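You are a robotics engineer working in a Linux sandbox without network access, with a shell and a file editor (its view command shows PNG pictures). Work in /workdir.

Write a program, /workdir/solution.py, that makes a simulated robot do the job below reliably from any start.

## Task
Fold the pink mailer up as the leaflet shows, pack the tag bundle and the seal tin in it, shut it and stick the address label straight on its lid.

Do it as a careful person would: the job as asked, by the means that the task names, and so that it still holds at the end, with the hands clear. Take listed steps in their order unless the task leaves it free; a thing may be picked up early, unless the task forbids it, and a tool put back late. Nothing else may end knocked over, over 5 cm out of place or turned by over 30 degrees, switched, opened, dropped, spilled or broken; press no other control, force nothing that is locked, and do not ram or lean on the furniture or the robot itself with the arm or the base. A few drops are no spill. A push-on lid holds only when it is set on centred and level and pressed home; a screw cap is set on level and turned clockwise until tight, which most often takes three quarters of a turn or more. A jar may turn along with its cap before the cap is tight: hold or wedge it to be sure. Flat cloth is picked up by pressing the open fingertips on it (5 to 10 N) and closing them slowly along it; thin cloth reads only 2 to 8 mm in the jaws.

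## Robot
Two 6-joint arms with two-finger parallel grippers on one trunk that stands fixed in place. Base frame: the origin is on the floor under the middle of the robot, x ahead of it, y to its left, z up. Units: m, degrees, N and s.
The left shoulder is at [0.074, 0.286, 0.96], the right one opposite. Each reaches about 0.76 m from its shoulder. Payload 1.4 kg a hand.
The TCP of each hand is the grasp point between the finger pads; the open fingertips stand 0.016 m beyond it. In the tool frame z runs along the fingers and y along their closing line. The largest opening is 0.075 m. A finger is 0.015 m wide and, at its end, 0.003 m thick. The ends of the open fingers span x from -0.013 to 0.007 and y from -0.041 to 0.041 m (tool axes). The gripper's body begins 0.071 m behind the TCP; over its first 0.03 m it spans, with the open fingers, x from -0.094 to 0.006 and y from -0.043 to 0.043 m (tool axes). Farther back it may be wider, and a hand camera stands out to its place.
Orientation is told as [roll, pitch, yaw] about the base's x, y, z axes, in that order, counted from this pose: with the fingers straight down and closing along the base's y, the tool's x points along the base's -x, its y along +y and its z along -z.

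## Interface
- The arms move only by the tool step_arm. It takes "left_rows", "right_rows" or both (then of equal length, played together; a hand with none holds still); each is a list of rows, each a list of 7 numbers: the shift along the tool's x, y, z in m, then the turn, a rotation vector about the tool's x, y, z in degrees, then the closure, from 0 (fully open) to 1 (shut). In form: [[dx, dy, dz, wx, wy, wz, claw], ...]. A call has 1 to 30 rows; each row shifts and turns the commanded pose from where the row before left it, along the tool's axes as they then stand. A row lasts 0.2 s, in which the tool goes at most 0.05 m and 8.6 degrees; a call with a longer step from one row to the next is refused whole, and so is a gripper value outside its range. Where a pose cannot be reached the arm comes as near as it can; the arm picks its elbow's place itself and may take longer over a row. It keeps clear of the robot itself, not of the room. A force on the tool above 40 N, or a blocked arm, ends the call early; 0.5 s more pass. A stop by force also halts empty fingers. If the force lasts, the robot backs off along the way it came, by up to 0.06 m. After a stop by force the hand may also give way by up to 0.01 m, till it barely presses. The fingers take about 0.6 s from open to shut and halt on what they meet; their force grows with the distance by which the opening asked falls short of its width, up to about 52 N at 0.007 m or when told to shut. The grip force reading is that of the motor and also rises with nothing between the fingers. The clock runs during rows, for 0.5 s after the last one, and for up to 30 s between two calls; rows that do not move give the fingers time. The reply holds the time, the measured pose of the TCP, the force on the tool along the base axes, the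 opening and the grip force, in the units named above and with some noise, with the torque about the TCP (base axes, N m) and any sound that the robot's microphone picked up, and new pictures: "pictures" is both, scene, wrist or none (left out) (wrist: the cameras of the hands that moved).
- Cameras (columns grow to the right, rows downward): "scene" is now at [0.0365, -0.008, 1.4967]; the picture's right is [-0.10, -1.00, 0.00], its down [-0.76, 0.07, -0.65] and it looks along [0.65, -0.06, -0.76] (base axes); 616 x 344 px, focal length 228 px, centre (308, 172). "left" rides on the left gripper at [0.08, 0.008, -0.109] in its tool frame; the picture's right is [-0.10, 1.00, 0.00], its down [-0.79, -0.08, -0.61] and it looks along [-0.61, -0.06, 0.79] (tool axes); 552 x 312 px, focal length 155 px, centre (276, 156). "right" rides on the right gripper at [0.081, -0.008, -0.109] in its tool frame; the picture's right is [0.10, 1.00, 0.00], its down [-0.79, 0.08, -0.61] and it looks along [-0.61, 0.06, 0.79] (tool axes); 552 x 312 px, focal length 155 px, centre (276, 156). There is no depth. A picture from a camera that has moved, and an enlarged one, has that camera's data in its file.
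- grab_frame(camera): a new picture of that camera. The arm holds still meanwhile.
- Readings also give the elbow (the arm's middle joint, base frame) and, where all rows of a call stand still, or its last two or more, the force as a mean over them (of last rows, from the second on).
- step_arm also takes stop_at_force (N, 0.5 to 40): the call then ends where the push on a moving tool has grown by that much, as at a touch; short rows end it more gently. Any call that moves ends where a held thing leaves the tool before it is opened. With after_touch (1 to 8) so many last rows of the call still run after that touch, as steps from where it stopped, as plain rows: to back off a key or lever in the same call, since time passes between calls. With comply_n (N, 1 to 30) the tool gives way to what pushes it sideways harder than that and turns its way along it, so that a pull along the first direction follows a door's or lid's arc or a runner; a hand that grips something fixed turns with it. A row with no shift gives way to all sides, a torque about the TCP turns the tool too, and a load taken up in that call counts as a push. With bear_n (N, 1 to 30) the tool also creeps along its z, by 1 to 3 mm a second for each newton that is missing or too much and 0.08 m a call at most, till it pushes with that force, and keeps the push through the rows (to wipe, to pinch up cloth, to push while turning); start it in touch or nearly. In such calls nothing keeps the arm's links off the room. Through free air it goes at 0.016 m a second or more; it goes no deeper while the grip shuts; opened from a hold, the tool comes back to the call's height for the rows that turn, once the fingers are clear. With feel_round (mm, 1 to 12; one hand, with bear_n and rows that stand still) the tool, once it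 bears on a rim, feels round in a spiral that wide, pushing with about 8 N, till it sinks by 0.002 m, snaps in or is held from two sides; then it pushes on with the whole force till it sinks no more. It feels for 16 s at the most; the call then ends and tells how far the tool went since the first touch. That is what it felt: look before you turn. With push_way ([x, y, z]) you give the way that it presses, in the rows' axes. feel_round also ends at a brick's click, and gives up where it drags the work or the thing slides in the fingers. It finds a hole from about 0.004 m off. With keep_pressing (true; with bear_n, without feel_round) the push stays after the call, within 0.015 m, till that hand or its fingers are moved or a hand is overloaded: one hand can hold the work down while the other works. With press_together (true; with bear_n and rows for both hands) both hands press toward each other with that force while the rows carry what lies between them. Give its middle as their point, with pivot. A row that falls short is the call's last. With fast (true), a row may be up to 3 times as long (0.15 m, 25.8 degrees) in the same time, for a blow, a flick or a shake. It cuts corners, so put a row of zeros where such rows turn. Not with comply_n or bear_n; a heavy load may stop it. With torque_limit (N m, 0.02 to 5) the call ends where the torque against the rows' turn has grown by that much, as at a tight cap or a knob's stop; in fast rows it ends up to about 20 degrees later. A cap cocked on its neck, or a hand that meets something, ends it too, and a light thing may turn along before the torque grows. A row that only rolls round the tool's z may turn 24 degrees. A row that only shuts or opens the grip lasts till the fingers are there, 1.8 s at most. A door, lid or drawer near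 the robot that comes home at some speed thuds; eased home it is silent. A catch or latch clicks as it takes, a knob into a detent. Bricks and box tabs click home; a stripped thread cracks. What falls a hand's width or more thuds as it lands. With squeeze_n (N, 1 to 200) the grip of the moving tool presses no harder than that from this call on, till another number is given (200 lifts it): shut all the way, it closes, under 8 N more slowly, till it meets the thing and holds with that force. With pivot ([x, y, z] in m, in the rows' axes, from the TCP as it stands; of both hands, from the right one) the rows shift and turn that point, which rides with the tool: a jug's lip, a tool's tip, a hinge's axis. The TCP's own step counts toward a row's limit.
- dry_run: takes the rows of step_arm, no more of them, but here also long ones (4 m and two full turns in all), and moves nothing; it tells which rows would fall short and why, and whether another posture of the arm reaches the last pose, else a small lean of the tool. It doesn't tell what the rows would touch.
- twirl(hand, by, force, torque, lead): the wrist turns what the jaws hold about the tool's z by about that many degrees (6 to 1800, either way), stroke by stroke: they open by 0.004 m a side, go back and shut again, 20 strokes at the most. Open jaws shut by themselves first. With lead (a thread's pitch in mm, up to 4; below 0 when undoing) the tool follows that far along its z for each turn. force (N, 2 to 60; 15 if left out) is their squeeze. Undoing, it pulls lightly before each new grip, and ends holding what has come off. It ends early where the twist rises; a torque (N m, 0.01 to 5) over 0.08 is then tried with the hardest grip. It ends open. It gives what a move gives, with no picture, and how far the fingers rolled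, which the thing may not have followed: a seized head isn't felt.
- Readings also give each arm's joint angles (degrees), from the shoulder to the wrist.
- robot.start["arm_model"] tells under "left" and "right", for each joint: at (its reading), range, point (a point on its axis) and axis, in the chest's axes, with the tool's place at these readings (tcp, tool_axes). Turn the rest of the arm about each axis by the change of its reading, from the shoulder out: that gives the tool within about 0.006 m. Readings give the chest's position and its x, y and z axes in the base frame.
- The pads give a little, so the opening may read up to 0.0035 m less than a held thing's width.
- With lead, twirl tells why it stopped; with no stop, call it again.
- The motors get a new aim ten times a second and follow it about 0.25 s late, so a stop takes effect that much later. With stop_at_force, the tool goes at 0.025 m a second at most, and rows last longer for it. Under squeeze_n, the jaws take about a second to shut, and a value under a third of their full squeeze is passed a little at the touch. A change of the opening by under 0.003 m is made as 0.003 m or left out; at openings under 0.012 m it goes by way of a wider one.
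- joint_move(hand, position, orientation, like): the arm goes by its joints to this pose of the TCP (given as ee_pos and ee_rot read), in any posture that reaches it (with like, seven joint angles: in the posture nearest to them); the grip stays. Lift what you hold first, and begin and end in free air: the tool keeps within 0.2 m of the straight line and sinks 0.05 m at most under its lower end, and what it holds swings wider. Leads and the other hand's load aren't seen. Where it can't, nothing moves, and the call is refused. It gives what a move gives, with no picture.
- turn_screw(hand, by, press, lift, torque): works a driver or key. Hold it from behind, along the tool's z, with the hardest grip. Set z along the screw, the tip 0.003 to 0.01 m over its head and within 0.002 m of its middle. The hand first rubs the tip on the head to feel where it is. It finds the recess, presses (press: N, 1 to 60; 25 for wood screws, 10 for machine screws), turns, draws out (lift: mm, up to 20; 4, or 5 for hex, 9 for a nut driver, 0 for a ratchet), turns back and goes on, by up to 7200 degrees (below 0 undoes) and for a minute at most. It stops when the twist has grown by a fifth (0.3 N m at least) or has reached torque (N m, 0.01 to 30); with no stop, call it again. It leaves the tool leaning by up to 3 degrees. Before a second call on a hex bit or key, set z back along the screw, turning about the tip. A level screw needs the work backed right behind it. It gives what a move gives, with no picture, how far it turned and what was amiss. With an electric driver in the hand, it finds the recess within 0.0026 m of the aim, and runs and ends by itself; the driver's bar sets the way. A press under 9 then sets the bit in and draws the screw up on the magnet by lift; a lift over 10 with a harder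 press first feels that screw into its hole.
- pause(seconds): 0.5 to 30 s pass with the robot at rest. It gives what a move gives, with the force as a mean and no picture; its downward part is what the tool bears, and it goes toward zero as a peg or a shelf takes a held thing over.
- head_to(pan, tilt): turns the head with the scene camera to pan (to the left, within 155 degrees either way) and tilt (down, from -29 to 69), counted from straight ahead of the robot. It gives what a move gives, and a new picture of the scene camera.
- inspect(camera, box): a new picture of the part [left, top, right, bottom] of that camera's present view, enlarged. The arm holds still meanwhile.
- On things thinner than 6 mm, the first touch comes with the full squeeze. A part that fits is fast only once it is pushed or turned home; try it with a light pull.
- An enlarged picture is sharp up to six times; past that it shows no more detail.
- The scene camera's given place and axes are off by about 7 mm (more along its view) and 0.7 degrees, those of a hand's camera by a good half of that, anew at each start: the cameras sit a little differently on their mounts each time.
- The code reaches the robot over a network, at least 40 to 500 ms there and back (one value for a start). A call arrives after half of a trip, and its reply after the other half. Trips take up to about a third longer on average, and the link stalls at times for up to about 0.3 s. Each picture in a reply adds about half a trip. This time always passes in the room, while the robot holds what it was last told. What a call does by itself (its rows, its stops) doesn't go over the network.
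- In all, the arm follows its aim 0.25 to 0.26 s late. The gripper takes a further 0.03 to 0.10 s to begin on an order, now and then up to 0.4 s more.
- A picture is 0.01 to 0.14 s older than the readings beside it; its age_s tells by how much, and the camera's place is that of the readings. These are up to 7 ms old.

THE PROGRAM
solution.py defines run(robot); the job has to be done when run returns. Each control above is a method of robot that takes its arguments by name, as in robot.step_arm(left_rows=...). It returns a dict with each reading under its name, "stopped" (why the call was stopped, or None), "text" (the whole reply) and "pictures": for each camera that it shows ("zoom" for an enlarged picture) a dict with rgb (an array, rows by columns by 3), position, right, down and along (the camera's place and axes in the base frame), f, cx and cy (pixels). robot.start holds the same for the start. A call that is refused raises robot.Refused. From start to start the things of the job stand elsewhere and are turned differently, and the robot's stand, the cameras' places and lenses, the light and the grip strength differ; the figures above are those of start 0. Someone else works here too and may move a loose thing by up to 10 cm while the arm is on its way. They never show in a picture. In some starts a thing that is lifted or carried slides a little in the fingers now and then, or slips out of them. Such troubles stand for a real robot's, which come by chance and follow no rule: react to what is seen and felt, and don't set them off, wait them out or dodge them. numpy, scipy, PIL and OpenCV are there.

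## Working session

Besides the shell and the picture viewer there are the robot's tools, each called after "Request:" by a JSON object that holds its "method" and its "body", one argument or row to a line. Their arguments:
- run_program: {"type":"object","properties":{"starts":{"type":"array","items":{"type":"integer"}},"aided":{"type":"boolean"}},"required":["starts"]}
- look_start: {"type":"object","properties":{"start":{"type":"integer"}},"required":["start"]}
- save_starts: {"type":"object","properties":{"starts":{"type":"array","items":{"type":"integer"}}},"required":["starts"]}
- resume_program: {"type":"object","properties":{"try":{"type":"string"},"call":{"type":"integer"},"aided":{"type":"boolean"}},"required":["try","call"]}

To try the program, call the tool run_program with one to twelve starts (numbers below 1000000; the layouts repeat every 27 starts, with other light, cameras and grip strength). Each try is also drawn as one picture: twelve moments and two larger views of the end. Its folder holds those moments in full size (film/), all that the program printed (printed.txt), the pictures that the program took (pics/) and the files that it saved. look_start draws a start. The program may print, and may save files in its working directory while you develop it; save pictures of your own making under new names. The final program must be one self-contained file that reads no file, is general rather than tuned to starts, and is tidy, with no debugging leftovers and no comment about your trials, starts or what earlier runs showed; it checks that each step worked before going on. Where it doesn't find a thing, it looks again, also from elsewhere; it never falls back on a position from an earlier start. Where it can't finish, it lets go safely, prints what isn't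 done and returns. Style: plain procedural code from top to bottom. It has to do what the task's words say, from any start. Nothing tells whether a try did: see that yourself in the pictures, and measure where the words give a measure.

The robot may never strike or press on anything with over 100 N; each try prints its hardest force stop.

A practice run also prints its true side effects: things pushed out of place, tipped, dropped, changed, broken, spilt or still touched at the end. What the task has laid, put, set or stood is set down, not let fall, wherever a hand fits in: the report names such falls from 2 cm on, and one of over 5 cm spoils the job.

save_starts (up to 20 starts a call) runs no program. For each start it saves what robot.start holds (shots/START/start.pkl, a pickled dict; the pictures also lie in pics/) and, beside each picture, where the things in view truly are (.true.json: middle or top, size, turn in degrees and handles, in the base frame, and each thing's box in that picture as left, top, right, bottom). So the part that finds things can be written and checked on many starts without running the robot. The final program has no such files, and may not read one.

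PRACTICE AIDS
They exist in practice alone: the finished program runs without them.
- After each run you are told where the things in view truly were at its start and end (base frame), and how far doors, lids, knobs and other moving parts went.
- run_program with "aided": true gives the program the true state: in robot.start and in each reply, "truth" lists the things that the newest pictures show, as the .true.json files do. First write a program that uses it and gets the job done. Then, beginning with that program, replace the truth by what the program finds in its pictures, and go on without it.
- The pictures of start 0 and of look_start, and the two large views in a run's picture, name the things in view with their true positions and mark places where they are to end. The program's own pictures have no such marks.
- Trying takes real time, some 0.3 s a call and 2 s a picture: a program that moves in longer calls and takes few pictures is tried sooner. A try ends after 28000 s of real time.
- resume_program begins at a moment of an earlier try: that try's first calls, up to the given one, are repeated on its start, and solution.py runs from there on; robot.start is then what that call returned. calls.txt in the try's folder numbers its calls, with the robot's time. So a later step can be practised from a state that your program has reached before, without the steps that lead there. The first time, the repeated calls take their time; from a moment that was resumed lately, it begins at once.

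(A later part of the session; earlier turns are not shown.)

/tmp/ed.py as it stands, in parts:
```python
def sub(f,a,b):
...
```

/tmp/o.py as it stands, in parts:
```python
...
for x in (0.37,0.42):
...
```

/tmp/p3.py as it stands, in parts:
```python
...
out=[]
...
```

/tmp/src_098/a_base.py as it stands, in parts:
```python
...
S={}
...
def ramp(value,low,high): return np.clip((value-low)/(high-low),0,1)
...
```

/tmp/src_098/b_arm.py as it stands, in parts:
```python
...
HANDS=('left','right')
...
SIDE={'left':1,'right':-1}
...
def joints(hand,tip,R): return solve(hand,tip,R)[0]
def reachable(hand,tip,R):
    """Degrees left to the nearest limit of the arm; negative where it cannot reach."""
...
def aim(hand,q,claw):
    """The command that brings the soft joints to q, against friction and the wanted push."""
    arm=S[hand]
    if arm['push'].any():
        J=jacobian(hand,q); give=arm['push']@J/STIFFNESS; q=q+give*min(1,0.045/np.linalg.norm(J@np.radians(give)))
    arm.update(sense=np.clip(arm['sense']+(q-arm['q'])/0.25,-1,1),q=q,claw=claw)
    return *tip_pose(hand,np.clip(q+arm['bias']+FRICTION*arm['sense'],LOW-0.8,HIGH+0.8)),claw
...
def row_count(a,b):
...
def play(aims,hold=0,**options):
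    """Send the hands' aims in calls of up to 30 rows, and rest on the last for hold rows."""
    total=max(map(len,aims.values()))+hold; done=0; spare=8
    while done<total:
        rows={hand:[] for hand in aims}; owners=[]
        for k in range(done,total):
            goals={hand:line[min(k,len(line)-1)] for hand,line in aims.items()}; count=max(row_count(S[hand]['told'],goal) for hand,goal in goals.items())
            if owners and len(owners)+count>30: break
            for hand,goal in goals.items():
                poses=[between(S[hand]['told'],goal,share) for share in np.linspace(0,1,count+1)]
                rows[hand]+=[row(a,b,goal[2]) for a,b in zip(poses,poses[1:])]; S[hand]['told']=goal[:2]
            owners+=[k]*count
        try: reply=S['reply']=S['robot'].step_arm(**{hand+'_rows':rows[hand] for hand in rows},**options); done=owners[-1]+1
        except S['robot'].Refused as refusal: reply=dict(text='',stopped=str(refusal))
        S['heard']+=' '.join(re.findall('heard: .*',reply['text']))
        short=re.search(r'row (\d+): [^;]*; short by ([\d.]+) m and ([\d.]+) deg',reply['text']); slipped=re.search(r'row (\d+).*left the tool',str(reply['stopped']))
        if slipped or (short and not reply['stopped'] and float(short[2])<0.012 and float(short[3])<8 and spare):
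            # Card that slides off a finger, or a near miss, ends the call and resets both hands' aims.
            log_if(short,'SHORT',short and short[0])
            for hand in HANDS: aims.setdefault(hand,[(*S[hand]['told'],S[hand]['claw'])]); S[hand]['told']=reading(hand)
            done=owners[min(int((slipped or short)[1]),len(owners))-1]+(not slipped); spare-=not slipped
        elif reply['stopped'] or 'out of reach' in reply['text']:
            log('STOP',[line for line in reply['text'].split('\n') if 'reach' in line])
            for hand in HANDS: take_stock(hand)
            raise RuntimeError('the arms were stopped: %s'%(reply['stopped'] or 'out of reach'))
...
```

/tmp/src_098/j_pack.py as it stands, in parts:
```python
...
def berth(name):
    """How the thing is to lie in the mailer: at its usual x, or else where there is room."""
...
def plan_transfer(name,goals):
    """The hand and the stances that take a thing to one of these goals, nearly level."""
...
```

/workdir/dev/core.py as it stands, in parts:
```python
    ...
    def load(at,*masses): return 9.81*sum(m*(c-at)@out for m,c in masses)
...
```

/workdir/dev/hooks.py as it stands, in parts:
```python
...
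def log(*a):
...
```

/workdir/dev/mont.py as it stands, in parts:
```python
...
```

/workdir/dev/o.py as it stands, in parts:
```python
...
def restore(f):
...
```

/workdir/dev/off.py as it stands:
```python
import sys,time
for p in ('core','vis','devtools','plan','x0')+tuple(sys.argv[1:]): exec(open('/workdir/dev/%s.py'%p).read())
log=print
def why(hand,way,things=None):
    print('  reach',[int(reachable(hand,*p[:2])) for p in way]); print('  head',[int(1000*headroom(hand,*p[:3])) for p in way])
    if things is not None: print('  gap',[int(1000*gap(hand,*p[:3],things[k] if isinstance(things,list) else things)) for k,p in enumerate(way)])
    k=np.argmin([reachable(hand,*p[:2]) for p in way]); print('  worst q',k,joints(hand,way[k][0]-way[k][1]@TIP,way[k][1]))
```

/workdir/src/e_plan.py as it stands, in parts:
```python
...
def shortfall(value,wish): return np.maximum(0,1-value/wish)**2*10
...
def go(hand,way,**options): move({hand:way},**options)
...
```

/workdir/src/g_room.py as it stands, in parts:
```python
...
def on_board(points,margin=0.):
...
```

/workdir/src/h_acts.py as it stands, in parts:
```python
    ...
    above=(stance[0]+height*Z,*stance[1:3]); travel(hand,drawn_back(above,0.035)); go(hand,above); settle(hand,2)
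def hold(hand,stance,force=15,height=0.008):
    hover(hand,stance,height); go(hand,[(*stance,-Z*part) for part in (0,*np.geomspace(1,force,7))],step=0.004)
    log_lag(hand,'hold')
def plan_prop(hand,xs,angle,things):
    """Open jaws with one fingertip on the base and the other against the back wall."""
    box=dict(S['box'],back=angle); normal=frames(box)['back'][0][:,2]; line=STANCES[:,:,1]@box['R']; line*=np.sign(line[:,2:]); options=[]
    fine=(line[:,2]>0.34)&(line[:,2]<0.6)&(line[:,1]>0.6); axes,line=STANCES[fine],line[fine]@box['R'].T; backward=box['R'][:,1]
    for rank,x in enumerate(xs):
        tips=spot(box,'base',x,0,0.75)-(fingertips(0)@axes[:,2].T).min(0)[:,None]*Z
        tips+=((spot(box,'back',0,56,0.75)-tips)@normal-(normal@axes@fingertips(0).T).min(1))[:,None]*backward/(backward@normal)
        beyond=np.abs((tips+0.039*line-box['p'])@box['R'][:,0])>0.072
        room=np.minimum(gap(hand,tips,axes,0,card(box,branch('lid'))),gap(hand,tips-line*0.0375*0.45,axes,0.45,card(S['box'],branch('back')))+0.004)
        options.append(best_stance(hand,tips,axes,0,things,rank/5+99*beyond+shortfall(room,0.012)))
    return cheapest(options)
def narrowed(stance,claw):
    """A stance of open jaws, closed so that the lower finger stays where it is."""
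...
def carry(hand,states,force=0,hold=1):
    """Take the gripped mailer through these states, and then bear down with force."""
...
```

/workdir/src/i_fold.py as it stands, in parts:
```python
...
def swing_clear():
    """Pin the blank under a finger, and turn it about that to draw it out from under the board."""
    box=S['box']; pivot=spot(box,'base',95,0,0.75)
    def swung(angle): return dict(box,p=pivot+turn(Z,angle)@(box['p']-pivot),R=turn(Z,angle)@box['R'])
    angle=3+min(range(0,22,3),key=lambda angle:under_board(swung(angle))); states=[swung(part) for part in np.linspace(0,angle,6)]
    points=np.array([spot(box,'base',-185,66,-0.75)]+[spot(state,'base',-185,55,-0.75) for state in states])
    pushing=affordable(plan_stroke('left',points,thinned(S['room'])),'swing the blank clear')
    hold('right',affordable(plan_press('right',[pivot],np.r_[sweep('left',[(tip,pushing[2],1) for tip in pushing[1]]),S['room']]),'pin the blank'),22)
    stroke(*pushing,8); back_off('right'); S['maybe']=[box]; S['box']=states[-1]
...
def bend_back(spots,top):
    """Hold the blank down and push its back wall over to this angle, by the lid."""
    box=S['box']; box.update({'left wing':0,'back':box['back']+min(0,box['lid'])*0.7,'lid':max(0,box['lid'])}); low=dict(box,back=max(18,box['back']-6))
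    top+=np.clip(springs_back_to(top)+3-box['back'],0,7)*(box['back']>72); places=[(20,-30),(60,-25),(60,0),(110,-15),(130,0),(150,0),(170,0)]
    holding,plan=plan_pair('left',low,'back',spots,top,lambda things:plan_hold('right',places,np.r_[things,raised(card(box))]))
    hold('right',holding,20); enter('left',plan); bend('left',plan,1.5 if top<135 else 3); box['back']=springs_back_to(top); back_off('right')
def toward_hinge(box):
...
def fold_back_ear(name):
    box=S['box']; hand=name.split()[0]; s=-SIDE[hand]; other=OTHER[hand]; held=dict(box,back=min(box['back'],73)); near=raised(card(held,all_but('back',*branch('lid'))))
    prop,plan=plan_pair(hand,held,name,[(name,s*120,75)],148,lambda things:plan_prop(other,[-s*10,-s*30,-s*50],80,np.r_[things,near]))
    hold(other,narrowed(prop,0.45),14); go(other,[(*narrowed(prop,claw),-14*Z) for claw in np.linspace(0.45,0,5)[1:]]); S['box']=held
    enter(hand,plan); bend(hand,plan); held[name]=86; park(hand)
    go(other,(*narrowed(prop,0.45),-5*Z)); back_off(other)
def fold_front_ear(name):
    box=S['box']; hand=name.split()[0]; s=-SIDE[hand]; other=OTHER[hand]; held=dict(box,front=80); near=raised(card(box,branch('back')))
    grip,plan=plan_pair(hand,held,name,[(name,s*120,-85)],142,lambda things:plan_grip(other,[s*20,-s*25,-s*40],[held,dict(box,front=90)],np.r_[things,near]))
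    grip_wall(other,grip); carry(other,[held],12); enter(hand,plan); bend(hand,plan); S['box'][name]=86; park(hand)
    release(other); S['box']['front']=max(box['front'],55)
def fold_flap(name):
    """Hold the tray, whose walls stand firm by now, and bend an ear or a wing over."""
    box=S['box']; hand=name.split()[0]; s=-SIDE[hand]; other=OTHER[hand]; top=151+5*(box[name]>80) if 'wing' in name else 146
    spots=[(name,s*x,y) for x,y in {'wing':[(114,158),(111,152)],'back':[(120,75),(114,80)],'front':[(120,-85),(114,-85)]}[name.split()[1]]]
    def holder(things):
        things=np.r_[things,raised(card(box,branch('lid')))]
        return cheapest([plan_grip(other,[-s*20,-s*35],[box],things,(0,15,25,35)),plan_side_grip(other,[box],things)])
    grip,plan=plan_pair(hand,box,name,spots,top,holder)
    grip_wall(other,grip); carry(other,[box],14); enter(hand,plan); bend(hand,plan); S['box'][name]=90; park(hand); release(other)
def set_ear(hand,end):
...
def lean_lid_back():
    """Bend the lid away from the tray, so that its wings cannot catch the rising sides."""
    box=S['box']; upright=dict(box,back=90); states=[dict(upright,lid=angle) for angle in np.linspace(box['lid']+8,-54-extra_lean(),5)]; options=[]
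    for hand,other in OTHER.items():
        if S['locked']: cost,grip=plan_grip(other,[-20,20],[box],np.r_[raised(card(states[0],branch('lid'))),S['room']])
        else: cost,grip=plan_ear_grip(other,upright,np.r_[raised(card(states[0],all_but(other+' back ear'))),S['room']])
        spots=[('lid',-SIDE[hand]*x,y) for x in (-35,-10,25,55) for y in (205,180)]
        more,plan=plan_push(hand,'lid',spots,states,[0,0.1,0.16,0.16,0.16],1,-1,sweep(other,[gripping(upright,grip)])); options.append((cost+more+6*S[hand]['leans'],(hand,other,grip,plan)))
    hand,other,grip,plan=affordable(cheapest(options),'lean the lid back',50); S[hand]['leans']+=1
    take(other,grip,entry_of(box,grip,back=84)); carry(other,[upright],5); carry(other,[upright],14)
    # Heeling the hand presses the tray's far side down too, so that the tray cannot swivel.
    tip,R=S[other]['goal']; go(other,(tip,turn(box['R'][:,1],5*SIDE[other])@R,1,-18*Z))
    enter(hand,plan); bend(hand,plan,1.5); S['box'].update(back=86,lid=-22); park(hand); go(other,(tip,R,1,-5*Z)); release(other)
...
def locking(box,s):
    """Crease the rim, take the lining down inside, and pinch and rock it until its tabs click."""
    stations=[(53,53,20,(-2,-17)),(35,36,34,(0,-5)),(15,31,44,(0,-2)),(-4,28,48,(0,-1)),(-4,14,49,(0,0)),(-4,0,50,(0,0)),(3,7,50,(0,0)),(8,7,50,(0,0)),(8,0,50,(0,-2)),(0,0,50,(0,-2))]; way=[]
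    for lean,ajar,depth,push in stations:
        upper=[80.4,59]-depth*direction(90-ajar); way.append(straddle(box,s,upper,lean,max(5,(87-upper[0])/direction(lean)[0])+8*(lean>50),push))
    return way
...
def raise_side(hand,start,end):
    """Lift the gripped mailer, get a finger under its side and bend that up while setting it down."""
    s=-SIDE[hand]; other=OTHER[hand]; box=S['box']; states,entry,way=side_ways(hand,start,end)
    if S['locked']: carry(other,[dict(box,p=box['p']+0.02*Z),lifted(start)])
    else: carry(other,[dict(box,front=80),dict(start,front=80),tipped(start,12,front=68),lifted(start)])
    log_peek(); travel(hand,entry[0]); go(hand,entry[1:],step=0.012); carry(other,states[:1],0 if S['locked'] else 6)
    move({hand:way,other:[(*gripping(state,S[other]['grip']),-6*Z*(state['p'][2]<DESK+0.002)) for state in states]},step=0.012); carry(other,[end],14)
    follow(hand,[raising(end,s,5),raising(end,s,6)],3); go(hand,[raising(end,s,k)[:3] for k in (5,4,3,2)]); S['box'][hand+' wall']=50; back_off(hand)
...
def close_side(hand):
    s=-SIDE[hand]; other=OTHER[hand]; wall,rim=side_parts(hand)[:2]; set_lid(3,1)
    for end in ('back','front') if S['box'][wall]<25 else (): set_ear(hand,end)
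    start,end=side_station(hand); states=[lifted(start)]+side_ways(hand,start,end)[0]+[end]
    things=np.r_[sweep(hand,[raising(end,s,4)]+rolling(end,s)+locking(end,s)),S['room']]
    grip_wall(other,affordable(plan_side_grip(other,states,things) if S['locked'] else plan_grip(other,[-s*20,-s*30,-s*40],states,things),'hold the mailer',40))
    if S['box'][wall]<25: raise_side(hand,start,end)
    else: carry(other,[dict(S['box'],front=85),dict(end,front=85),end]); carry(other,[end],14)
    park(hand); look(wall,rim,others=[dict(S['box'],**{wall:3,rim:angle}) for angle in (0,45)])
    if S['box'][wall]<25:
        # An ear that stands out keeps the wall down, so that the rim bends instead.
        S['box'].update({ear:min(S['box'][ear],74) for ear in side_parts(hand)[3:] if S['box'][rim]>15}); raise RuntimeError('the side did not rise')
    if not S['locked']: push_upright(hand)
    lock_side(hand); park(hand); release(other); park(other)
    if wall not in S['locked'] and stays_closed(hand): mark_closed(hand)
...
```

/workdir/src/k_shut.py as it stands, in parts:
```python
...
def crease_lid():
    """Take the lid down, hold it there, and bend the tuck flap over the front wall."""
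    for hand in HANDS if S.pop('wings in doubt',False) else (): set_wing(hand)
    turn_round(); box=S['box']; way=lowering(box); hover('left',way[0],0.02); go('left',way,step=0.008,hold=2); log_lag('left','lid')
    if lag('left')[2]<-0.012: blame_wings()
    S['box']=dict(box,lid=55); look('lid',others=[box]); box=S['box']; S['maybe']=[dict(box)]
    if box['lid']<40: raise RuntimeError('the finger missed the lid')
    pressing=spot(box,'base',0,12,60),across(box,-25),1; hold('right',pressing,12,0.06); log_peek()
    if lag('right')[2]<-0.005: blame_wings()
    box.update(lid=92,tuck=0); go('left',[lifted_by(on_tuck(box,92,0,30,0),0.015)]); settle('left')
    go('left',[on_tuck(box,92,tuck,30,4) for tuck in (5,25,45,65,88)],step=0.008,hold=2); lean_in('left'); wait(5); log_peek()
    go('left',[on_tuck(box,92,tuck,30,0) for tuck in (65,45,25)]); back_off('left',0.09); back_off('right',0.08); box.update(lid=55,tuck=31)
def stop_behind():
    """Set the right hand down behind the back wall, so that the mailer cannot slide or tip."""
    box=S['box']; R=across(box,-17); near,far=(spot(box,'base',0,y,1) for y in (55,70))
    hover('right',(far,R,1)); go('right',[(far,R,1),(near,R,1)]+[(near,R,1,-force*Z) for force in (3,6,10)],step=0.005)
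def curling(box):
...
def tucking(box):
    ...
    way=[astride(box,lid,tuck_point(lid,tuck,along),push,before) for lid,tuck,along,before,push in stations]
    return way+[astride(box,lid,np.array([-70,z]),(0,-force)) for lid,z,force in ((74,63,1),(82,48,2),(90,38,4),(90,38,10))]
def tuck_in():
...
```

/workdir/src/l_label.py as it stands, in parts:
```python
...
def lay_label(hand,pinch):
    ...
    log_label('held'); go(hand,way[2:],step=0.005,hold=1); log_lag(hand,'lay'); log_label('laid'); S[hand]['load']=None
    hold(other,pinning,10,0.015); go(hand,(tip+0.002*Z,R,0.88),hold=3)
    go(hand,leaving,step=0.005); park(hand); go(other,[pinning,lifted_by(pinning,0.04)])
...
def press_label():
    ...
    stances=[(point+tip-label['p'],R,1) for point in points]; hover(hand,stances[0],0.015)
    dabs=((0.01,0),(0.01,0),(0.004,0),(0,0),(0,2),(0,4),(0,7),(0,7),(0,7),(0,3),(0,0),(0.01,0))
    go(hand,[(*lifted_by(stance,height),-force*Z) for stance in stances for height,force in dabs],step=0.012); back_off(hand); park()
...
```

```bash
cd /workdir; cat > /tmp/e.py <<'EOF'
exec(open('/workdir/dev/ed.py').read())
sub('b_arm.py',"min(1,0.045/np.linalg.norm","min(1,0.085/np.linalg.norm")
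sub('b_arm.py',"done=0; spare=8\n","done=0; spare=8; slower=1\n")
sub('b_arm.py',"count=max(row_count(S[hand]['told'],goal) for hand,goal in goals.items())\n","count=slower*max(row_count(S[hand]['told'],goal) for hand,goal in goals.items()); slower=1\n")
sub('b_arm.py',"; spare-=not slipped\n","; spare-=not slipped; slower=3\n")
sub('h_acts.py',"def hold(hand,stance,force=15,height=0.008):","def hold(hand,stance,force=11,height=0.008):")
sub('h_acts.py',"(0,*np.geomspace(1,force,7))","(0,1,1.5,*np.linspace(2.2,force,7))")
sub('h_acts.py',"rank/5+99*beyond+shortfall(room,0.012))","rank/5+99*beyond+shortfall(room,0.012)+3*ramp(SIDE[hand]*line@box['R'][:,0],0.35,-0.2))")
sub('h_acts.py','"""Open jaws with one fingertip on the base and the other against the back wall."""','"""Open jaws with one fingertip on the base and the other against the back wall, best nearer the far ear."""')
sub('i_fold.py',"'pin the blank'),22)","'pin the blank'),15)")
sub('i_fold.py',"hold('right',holding,20)","hold('right',holding,14)")
sub('i_fold.py',"hold(other,narrowed(prop,0.45),14); go(other,[(*narrowed(prop,claw),-14*Z)","hold(other,narrowed(prop,0.45),6); go(other,[(*narrowed(prop,claw),-(12-13*claw)*Z)")
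sub('i_fold.py',"carry(other,[held],12)","carry(other,[held],9)")
sub('i_fold.py',"carry(other,[box],14)","carry(other,[box],9)")
sub('i_fold.py',"carry(other,[upright],5); carry(other,[upright],14)","carry(other,[upright],4); carry(other,[upright],8)")
sub('i_fold.py',"@R,1,-18*Z))","@R,1,-10*Z))")
sub('i_fold.py',"(53,53,20,(-2,-17))","(53,53,20,(-1.5,-11))")
sub('i_fold.py',"step=0.012); carry(other,[end],14)","step=0.012); carry(other,[end],9)")
sub('i_fold.py',"end]); carry(other,[end],14)","end]); carry(other,[end],9)")
sub('k_shut.py',"hold('right',pressing,12,0.06)","hold('right',pressing,8,0.06)")
sub('k_shut.py',"for force in (3,6,10)]","for force in (2,4,6,8)]")
sub('k_shut.py',"(90,38,10))]","(90,38,8))]")
sub('l_label.py',"hold(other,pinning,10,0.015)","hold(other,pinning,6,0.015)")
sub('l_label.py',"(0,7),(0,7),(0,7)","(0,6),(0,6),(0,6)")
EOF
python3 /tmp/e.py; python3 /tmp/p3.py 098/75 098/81 098/78 097/56 098/65 098/97 098/106 | cut -c1-170; awk -F'[][]' '$2>=455 && $2<=500' runs/098_start58/log.txt | cut -c1-170
```

```text
098/75 bleft ['pair 26.7+0.6', 'or 7.8+0.8'] (29,27,26 l7,-4 x7,4,-6) line [0.05 0.82 0.56] F 3.8 gap 15
098/75 bright ['pair 6.7+1.7', 'or 3.6+2.1'] (-29,24,18 l-3,-3 x-9,4,-1) line [0.3  0.86 0.41] F 7.3 gap 28
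098/81 bleft ['pair 32.2+0.5', 'or 3.2+1.2'] (30,23,17 l4,-3 x9,4,-2) line [0.33 0.86 0.38] F 5.8 gap 32
098/81 bright ['pair 4.9+0.5'] (-10,24,20 l-6,-5 x-7,1,-7) line [-0.26  0.89  0.38] F 5.9 gap 21
098/78 bleft ['pair 11.1+0.5', 'or 3.4+0.8'] (30,29,18 l3,-3 x8,7,-1) line [0.57 0.7  0.43] F 5.2 gap 17
098/78 bright ['pair 11.3+0.9', 'or 2.3+1.2'] (-49,30,18 l-3,-3 x-8,7,0) line [0.59 0.68 0.44] F 6.6 gap 29
097/56 bleft ['pair 27.5+0.5', 'or 4.2+0.6'] (49,22,17 l3,-3 x9,4,-2) line [0.27 0.88 0.38] F 5.8 gap 25
097/56 bright ['pair 15.9+0.5', 'or 2.9+1.0'] (-49,30,18 l-3,-3 x-8,6,0) line [0.58 0.68 0.44] F 6.9 gap 21
098/65 bleft ['pair 5.9+0.5', 'or 2.5+0.8'] (30,28,18 l3,-3 x8,6,-1) line [0.53 0.73 0.43] F 5.3 gap 19
098/65 bright ['pair 17.4+0.6', 'or 2.2+1.0'] (-49,30,18 l-3,-3 x-8,7,0) line [0.59 0.68 0.44] F 6.8 gap 21
098/97 bleft ['pair 13.1+0.4', 'or 2.6+0.8'] (30,28,18 l3,-3 x8,6,-1) line [0.53 0.73 0.43] F 5.3 gap 20
098/97 bright ['pair 18.7+0.6', 'or 5.2+0.7'] (-50,25,22 l-6,-3 x-8,5,-4) line [0.24 0.84 0.48] F 6.5 gap 32
098/106 bleft ['pair 16.0+0.5', 'or 2.3+0.7'] (30,29,18 l3,-3 x8,7,-1) line [0.56 0.7  0.43] F 5.4 gap 15
098/106 bright ['pair 16.7+0.6', 'or 2.4+0.9'] (-49,30,18 l-3,-3 x-8,7,0) line [0.59 0.68 0.44] F 6.9 gap 29
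[458]   sight tag bundle [ 508. -411.  759.] 114 1.12 (array([ 504., -418.,  759.]), -67.0, 0)
[461]     pick right lag [2 7 5] push 2.0
[462] load tag bundle 0.0414
[463]     peek T(411 140 751 -87 t0)  back 90 LFE 90 LBE 90 LW 90 LR 89 LL 91 LG 16
[464] load tag bundle 0.0414
[465] poor look 0.61 T(411 140 751 -87 t0)  lid ?/-7 LG 16/20
[465]   look (415 142 -86 t0) 0.61 T(411 140 751 -87 t0)  lid ?/-7 LG 16/20
[470] load tag bundle 0.0414
[471]     place right lag [-2  7  6] push 2.0
[472]     peek T(411 140 751 -87 t0)  front 89 back 89 RFE 90 RW 90 RR 88 RL 91 LFE 90 LBE 90 LW 90 LR 89 LL 91
[477] poor look 0.61 T(411 140 751 -87 t0)  lid -9 LG 16/20
[478]   look (415 142 -86 t0) 0.61 T(411 140 751 -87 t0)  lid -9 LG 16/20
[479]   sight tag bundle [420. 180. 760.] 13 0.94 (array([414., 177., 761.]), 11.0, 0)
[479] #### sea  t=1003 real=1832
[480]   sight seal tin [318.  45. 767.] 0 0.00 (array([ 712., -161.,  767.]), 81.0, 0)
[480] == pack the seal tin
[481]   sight tag bundle [420. 180. 760.] 13 0.94 (array([414., 177., 761.]), 11.0, 0)
[482]   sight address label [ 552. -132.  834.] 82 1.47 (array([ 546., -135.,  834.]), 81.0, 0)
[485]   sight address label [ 551. -135.  834.] 82 1.46 (array([ 546., -135.,  834.]), 81.0, 0)
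[485]   sight seal tin [ 713. -158.  776.] 0 1.90 (array([ 712., -161.,  767.]), 81.0, 0)
[485] direct 28.1
[485] relay 23.5
[485] pack the seal tin cost 28.1
[491]   sight seal tin [ 711. -163.  776.] 0 1.52 (array([ 712., -161.,  767.]), 81.0, 0)
[494]     pick right lag [-2  3  8] push 2.0
[495] load seal tin 0.0
[495] SNAG pack the seal tin : the seal tin is not in the jaws
[499] poor look 0.60 T(411 140 751 -87 t0)  lid -9 LG 16/20
[500]   look (414 142 -86 t0) 0.62 T(411 140 751 -87 t0)  lid -9 LG 16/20
```

```bash
cd /workdir; cat > /tmp/q2.py <<'EOF'
exec(open('/workdir/dev/o.py').read())
restore('runs/098_start58/mark_sea.pkl')
S['goods']['seal tin']=dict(p=np.array([0.713,-0.158,0.759]),R=np.eye(3)); S['packed']={'tag bundle'}
for h in HANDS: S[h]['leans']=0
name='seal tin'
cost,plan=plan_transfer(name,[berth(name)]); print(cost,plan[1]); tip,R,claw=plan[2]; print(tip,R,claw,'reach',reachable(plan[1],tip,R),joints(plan[1],tip,R)); print('place',plan[3][0],plan[3][1])
print('board',[on_board(tip+R[:,1]*s*0.033) for s in (1,-1)], (tip-S['label']['p'])@S['label']['R'])
EOF
python3 /tmp/q2.py; ls runs/098_start58/v4[89]* runs/098_start58/v50*; python3 dev/mont.py 2 1 runs/098_start58/v485*sight.jpg runs/098_start58/v491* runs/098_start58/v50[0-9]*sight.jpg; grep -E "^\[49[1-6]\]" runs/098_start58/raw.txt | cut -c1-200;  sed -n 491,496p runs/098_start58/calls.txt | cut -c1-200
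```

```text
28.501392816725634 right
[ 0.715 -0.157  0.771] [[-0.551 -0.492  0.674]
 [-0.46   0.853  0.247]
 [-0.696 -0.174 -0.696]] 0.11999999999999988 reach 11.063005532859139 [ 11.967  72.09  -44.382  16.721   5.862 -19.719]
place [0.417 0.118 0.764] [[ 0.064 -0.997 -0.037]
 [-0.864 -0.074  0.499]
 [-0.5    0.    -0.866]]
board [np.True_, np.True_] [ 0.002 -0.166 -0.063]
runs/098_start58/v480_065_sight.jpg
runs/098_start58/v481_066_sight.jpg
runs/098_start58/v482_067_sight.jpg
runs/098_start58/v485_068_sight.jpg
runs/098_start58/v485_069_sight.jpg
runs/098_start58/v491_070_sight.jpg
runs/098_start58/v500_071_look.jpg
runs/098_start58/v501_072_sight.jpg
runs/098_start58/v502_073_sight.jpg
runs/098_start58/v503_074_sight.jpg
runs/098_start58/v506_075_sight.jpg
runs/098_start58/v506_076_sight.jpg
[491] F [] grab_frame ['taken']
[492] F [0, 3] step_arm []
[493] F [1, 3] step_arm []
[494] F [0, 3] step_arm []
[495] F [0, 4] step_arm []
[496] F [1, 11] step_arm []
491 1022.0 s grab_frame
492 1023.1 s step_arm
493 1023.9 s step_arm
494 1025.7 s step_arm
495 1031.1 s step_arm
496 1031.9 s step_arm
```

View /tmp/m.png

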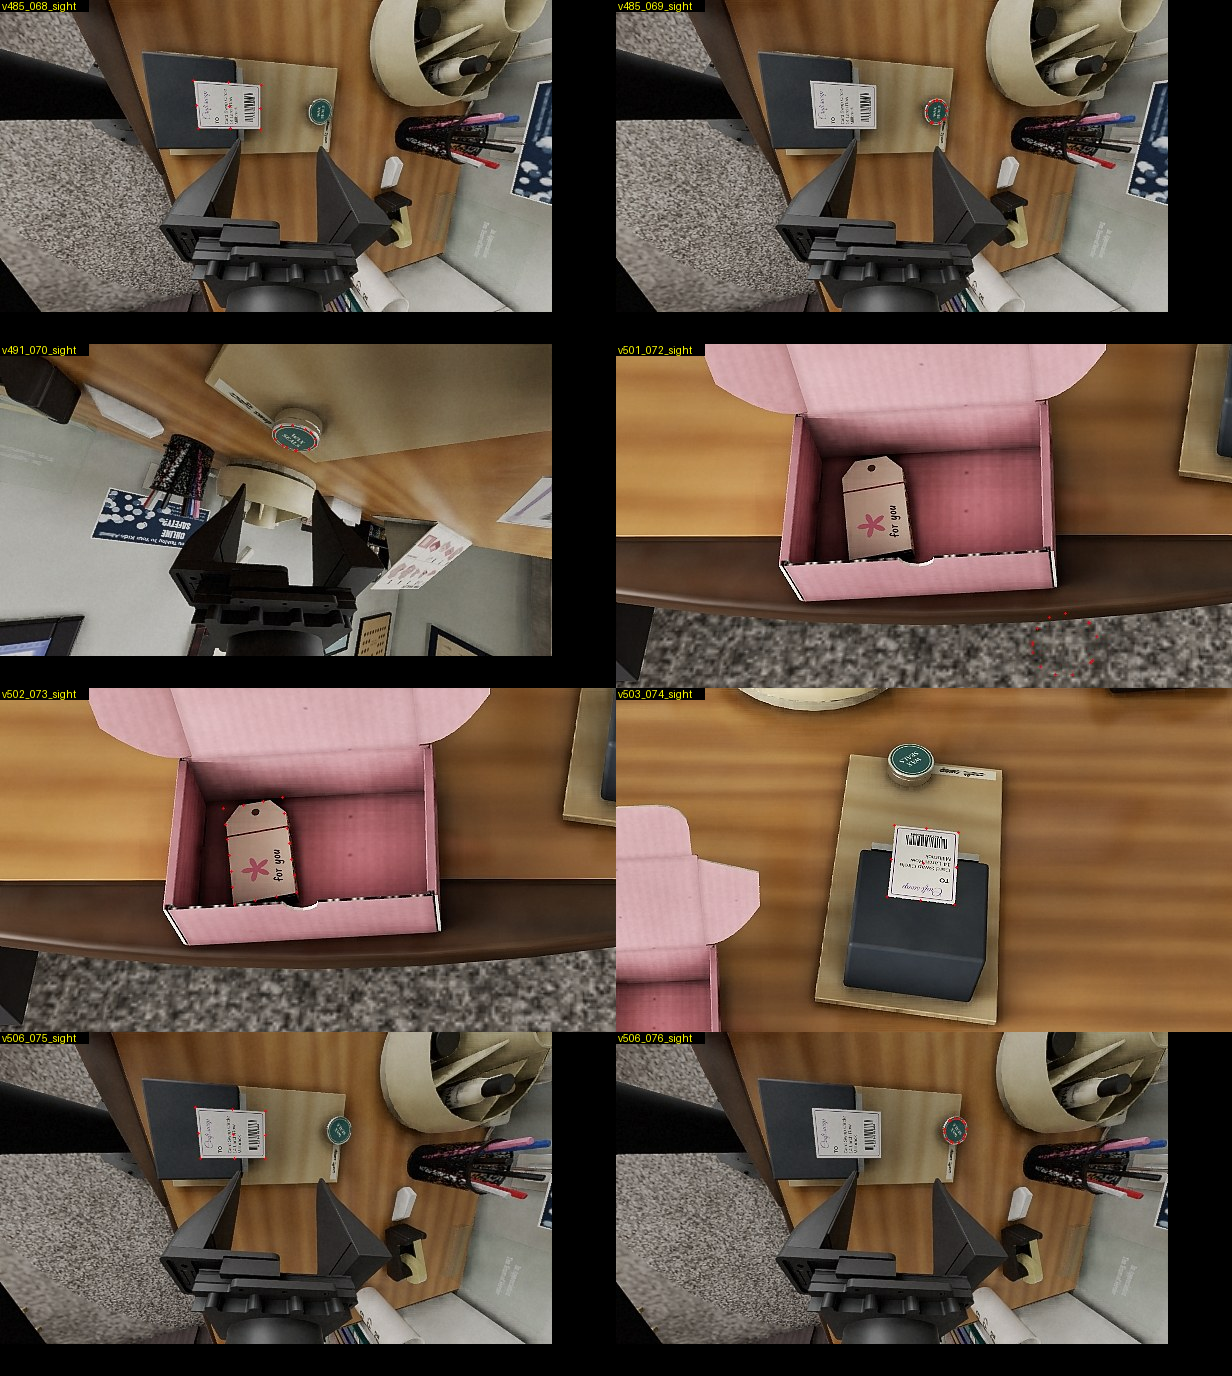

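```bash
cd /workdir; cat > /tmp/st.py <<'EOF'
import glob,re,numpy as np,pickle
rows=[]
for f in sorted(glob.glob('runs/09[5-8]*/log.txt')):
    for l in open(f):
        m=re.match(r'\[(\d+)\]   sight (tag bundle|seal tin) \[(.*?)\] (-?\d+) (-?[\d.]+) \(array\(\[(.*?)\]\), (-?[\d.]+)',l)
        if not m: continue
        p=np.array(m[3].split(),float); t=np.array(m[6].split(','),float)
        try: cam=pickle.load(open(f.replace('log.txt','sight%03d.pkl'%int(m[1])),'rb'))['cam']
        except Exception: continue
        ray=t/1000-cam['p']; el=np.degrees(np.arctan2(-ray[2],np.hypot(*ray[:2]))); h=ray[:2]/np.hypot(*ray[:2]); e=(p-t)[:2]
        rows.append((m[2],float(m[5]),np.hypot(*e),e@h,e@[-h[1],h[0]],el,np.linalg.norm(ray),abs((float(m[4])-float(m[7])+90)%180-90),f[5:-8],m[1]))
for name in ('tag bundle','seal tin'):
    R=[r for r in rows if r[0]==name and r[1]>0.55]
    for lab,sel in (('near',lambda r:r[6]<0.26),('over',lambda r:0.26<=r[6]<0.6),('head',lambda r:r[6]>=0.6)):
        Q=[r for r in R if sel(r)]; good=[r for r in Q if r[2]<30 and (name=='seal tin' or r[7]<15)]; bad=[r for r in Q if r not in good]
        print(name,lab,len(good),'scores',np.percentile([r[1] for r in good],[0,5,25,50]).round(2),'along',np.percentile([r[3] for r in good],[0,10,50,90,100]).round(),'across',np.percentile([r[4] for r in good],[0,10,50,90,100]).round(),'bad',[(r[1],int(r[2]),int(r[7]),int(r[5]),r[8][-7:],r[9]) for r in bad][:14])
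EOF
python3 /tmp/st.py; grep -h "pick .* lag\|place .* lag" runs/09[6-8]*/log.txt | awk '{print $2,$3,$(NF-2)}' | tr -d ']' | sort | awk '{a[$1" "$2]=a[$1" "$2]" "$3} END{for(k in a) print k,a[k]}'
```

```text
tag bundle near 100 scores [0.57 0.63 0.74 0.86] along [-21.  -6.   9.  23.  30.] across [-20. -10.   6.  12.  14.] bad [(0.78, 307, 49, 73, 'start36', '531'), (0.81, 2, 17, 83, 'start41', '437'), (1.18, 316, 11, 21, 'start75', '419'), (0.78, 15, 82, 43, 'start75', '463'), (0.84, 44, 5, 30, 'start75', '571'), (0.85, 35, 12, 34, 'start75', '597'), (0.86, 30, 5, 39, 'start75', '714')]
tag bundle over 92 scores [0.71 0.84 0.91 0.96] along [-22. -11.   1.   7.  13.] across [-18. -11.   9.  14.  19.] bad [(0.7, 298, 53, 45, 'start36', '539'), (0.58, 97, 3, 47, 'start75', '412'), (0.58, 97, 3, 47, 'start75', '412'), (1.63, 247, 23, 47, 'start75', '412'), (0.85, 352, 73, 18, 'start75', '425'), (1.16, 378, 75, 19, 'start75', '430'), (1.18, 419, 79, 10, 'start75', '436'), (1.41, 378, 19, 16, 'start75', '441'), (1.19, 452, 23, 24, 'start75', '447'), (1.08, 377, 8, 10, 'start75', '453'), (0.6, 394, 0, 65, 'start75', '464'), (0.59, 19, 23, 76, 'start67', '477'), (0.59, 18, 23, 76, 'start67', '495'), (0.57, 12, 61, 76, 'start67', '596')]
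tag bundle head 42 scores [0.69 0.71 0.9  0.92] along [-8. -1.  5. 12. 15.] across [-20. -12.  -0.  10.  13.] bad [(0.81, 315, 46, 52, 'start36', '525'), (1.03, 145, 75, 48, 'start75', '414')]
seal tin near 33 scores [0.76 0.81 1.28 1.57] along [-21. -14.  -7.   2.   8.] across [-25. -14.  -2.  12.  17.] bad [(1.76, 30, 19, 43, 'start32', '560')]
seal tin over 129 scores [0.73 1.39 1.72 1.79] along [-21. -16. -10.   4.  14.] across [-21.  -9.   8.  14.  23.] bad []
seal tin head 18 scores [1.06 1.14 1.37 1.48] along [-14.  -7.   0.   6.  10.] across [-17. -10.  -0.  11.  14.] bad []
place right  -1 -1 -1 -1 -1 -14 -2 -2 -2 -3 -4 -4 -8 -8 -9 0 0 1 1 1 1 1 1 2 2 2 2 2 3 3 3 3 4 4 4 4 5 6 6
pick right  -1 -1 -1 -12 -15 -2 -3 0 0 0 0 0 0 1 1 1 1 1 1 1 2 2 2 2 3 3 3 3 3 5 5 5 5 6 6 6 6 6 7 7 7 7 8 8 9 9
pick left  -3 -3
place left  0 3
```

```bash
cd /workdir; awk -F'[][]' '$2>=405 && $2<=470' runs/098_start75/log.txt | cut -c1-150 | grep -v "look\|address"; python3 dev/mont.py 3 0.75 $(ls runs/098_start75/v41[2-9]*sight.jpg runs/098_start75/v42*sight.jpg runs/098_start75/v46[34]*sight.jpg | tail -n +3 | head -12)
```

```text
[405]   stopped: stopped in row 4 (right hand): the held thing left the tool; the commanded pose is now the
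[409]   stopped: stopped in row 4 (right hand): the held thing left the tool; the commanded pose is now the
[413]     peek T(411 192 751 -91 t0)  front 90 back 87 RFE 89 RBE 89 RW 86 RR 63 RL 71 LFE 90 LBE 90 LW 90 LR 91 LL 90
[414]   stopped: stopped in row 7 (right hand): the held thing left the tool; the commanded pose is now the
[416]   stopped: stopped in row 7 (right hand): the held thing left the tool; the commanded pose is now the
[420]   stopped: stopped in row 4 (right hand): the held thing left the tool; the commanded pose is now the
[424]   stopped: stopped in row 4 (right hand): the held thing left the tool; the commanded pose is now the
[428]     peek T(412 190 751 -91 t0)  front 90 back 87 RFE 90 RBE 90 RW 89 RR 83 RL 96 LFE 90 LBE 90 LW 90 LR 92 LL 89
[429]   SOUND heard: click, click
[429]   stopped: stopped in row 6 (right hand): the held thing left the tool; the commanded pose is now the
[430] heard heard: click, click
[432]     peek T(413 190 752 -91 t1)  front 90 back 87 RFE 90 RBE 90 RW 90 RR 92 RL 88 LFE 90 LBE 90 LW 90 LR 92 LL 88
[441] #### tag  t=980 real=1947
[442]   sight tag bundle [365. 260. 760.] 113 0.20 (array([645., -75., 768.]), 109.0, 0)
[442] == pack the tag bundle
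[442] == move the mailer into place
[442] move the mailer cost 0.0
[446] grip left front [-0.025 -0.088  0.   ] opening 0.0014
[457]   sight tag bundle [637. -70. 768.] 107 1.11 (array([645., -75., 768.]), 109.0, 0)
[457]   sight seal tin [704. -42. 776.] 0 1.89 (array([718., -50., 767.]), 109.0, 0)
[457] direct 112.9
[457] relay inf
[457] shove 93.7 now 105.2
[463]   sight tag bundle [633. -85. 768.] 27 0.78 (array([645., -75., 768.]), 109.0, 0)
[463] direct 88.3
[463] relay 85.2
[463] shove 35.8 now 83.1
[468]   sight tag bundle [670. -13. 768.] 114 0.21 (array([645., -75., 768.]), 109.0, 0)ls: cannot access 'runs/098_start75/v41[2-9]*sight.jpg': No such file or directory
ls: cannot access 'runs/098_start75/v42*sight.jpg': No such file or directory
Traceback (most recent call last):
  File "/workdir/dev/mont.py", line 15, in <module>
    mont(sys.argv[3:],'/tmp/m.png',int(sys.argv[1]),float(sys.argv[2]))
    ~~~~^^^^^^^^^^^^^^^^^^^^^^^^^^^^^^^^^^^^^^^^^^^^^^^^^^^^^^^^^^^^^^^
  File "/workdir/dev/mont.py", line 5, in mont
    w=max(i.width for i in ims); h=max(i.height for i in ims)
ValueError: max() iterable argument is empty
```

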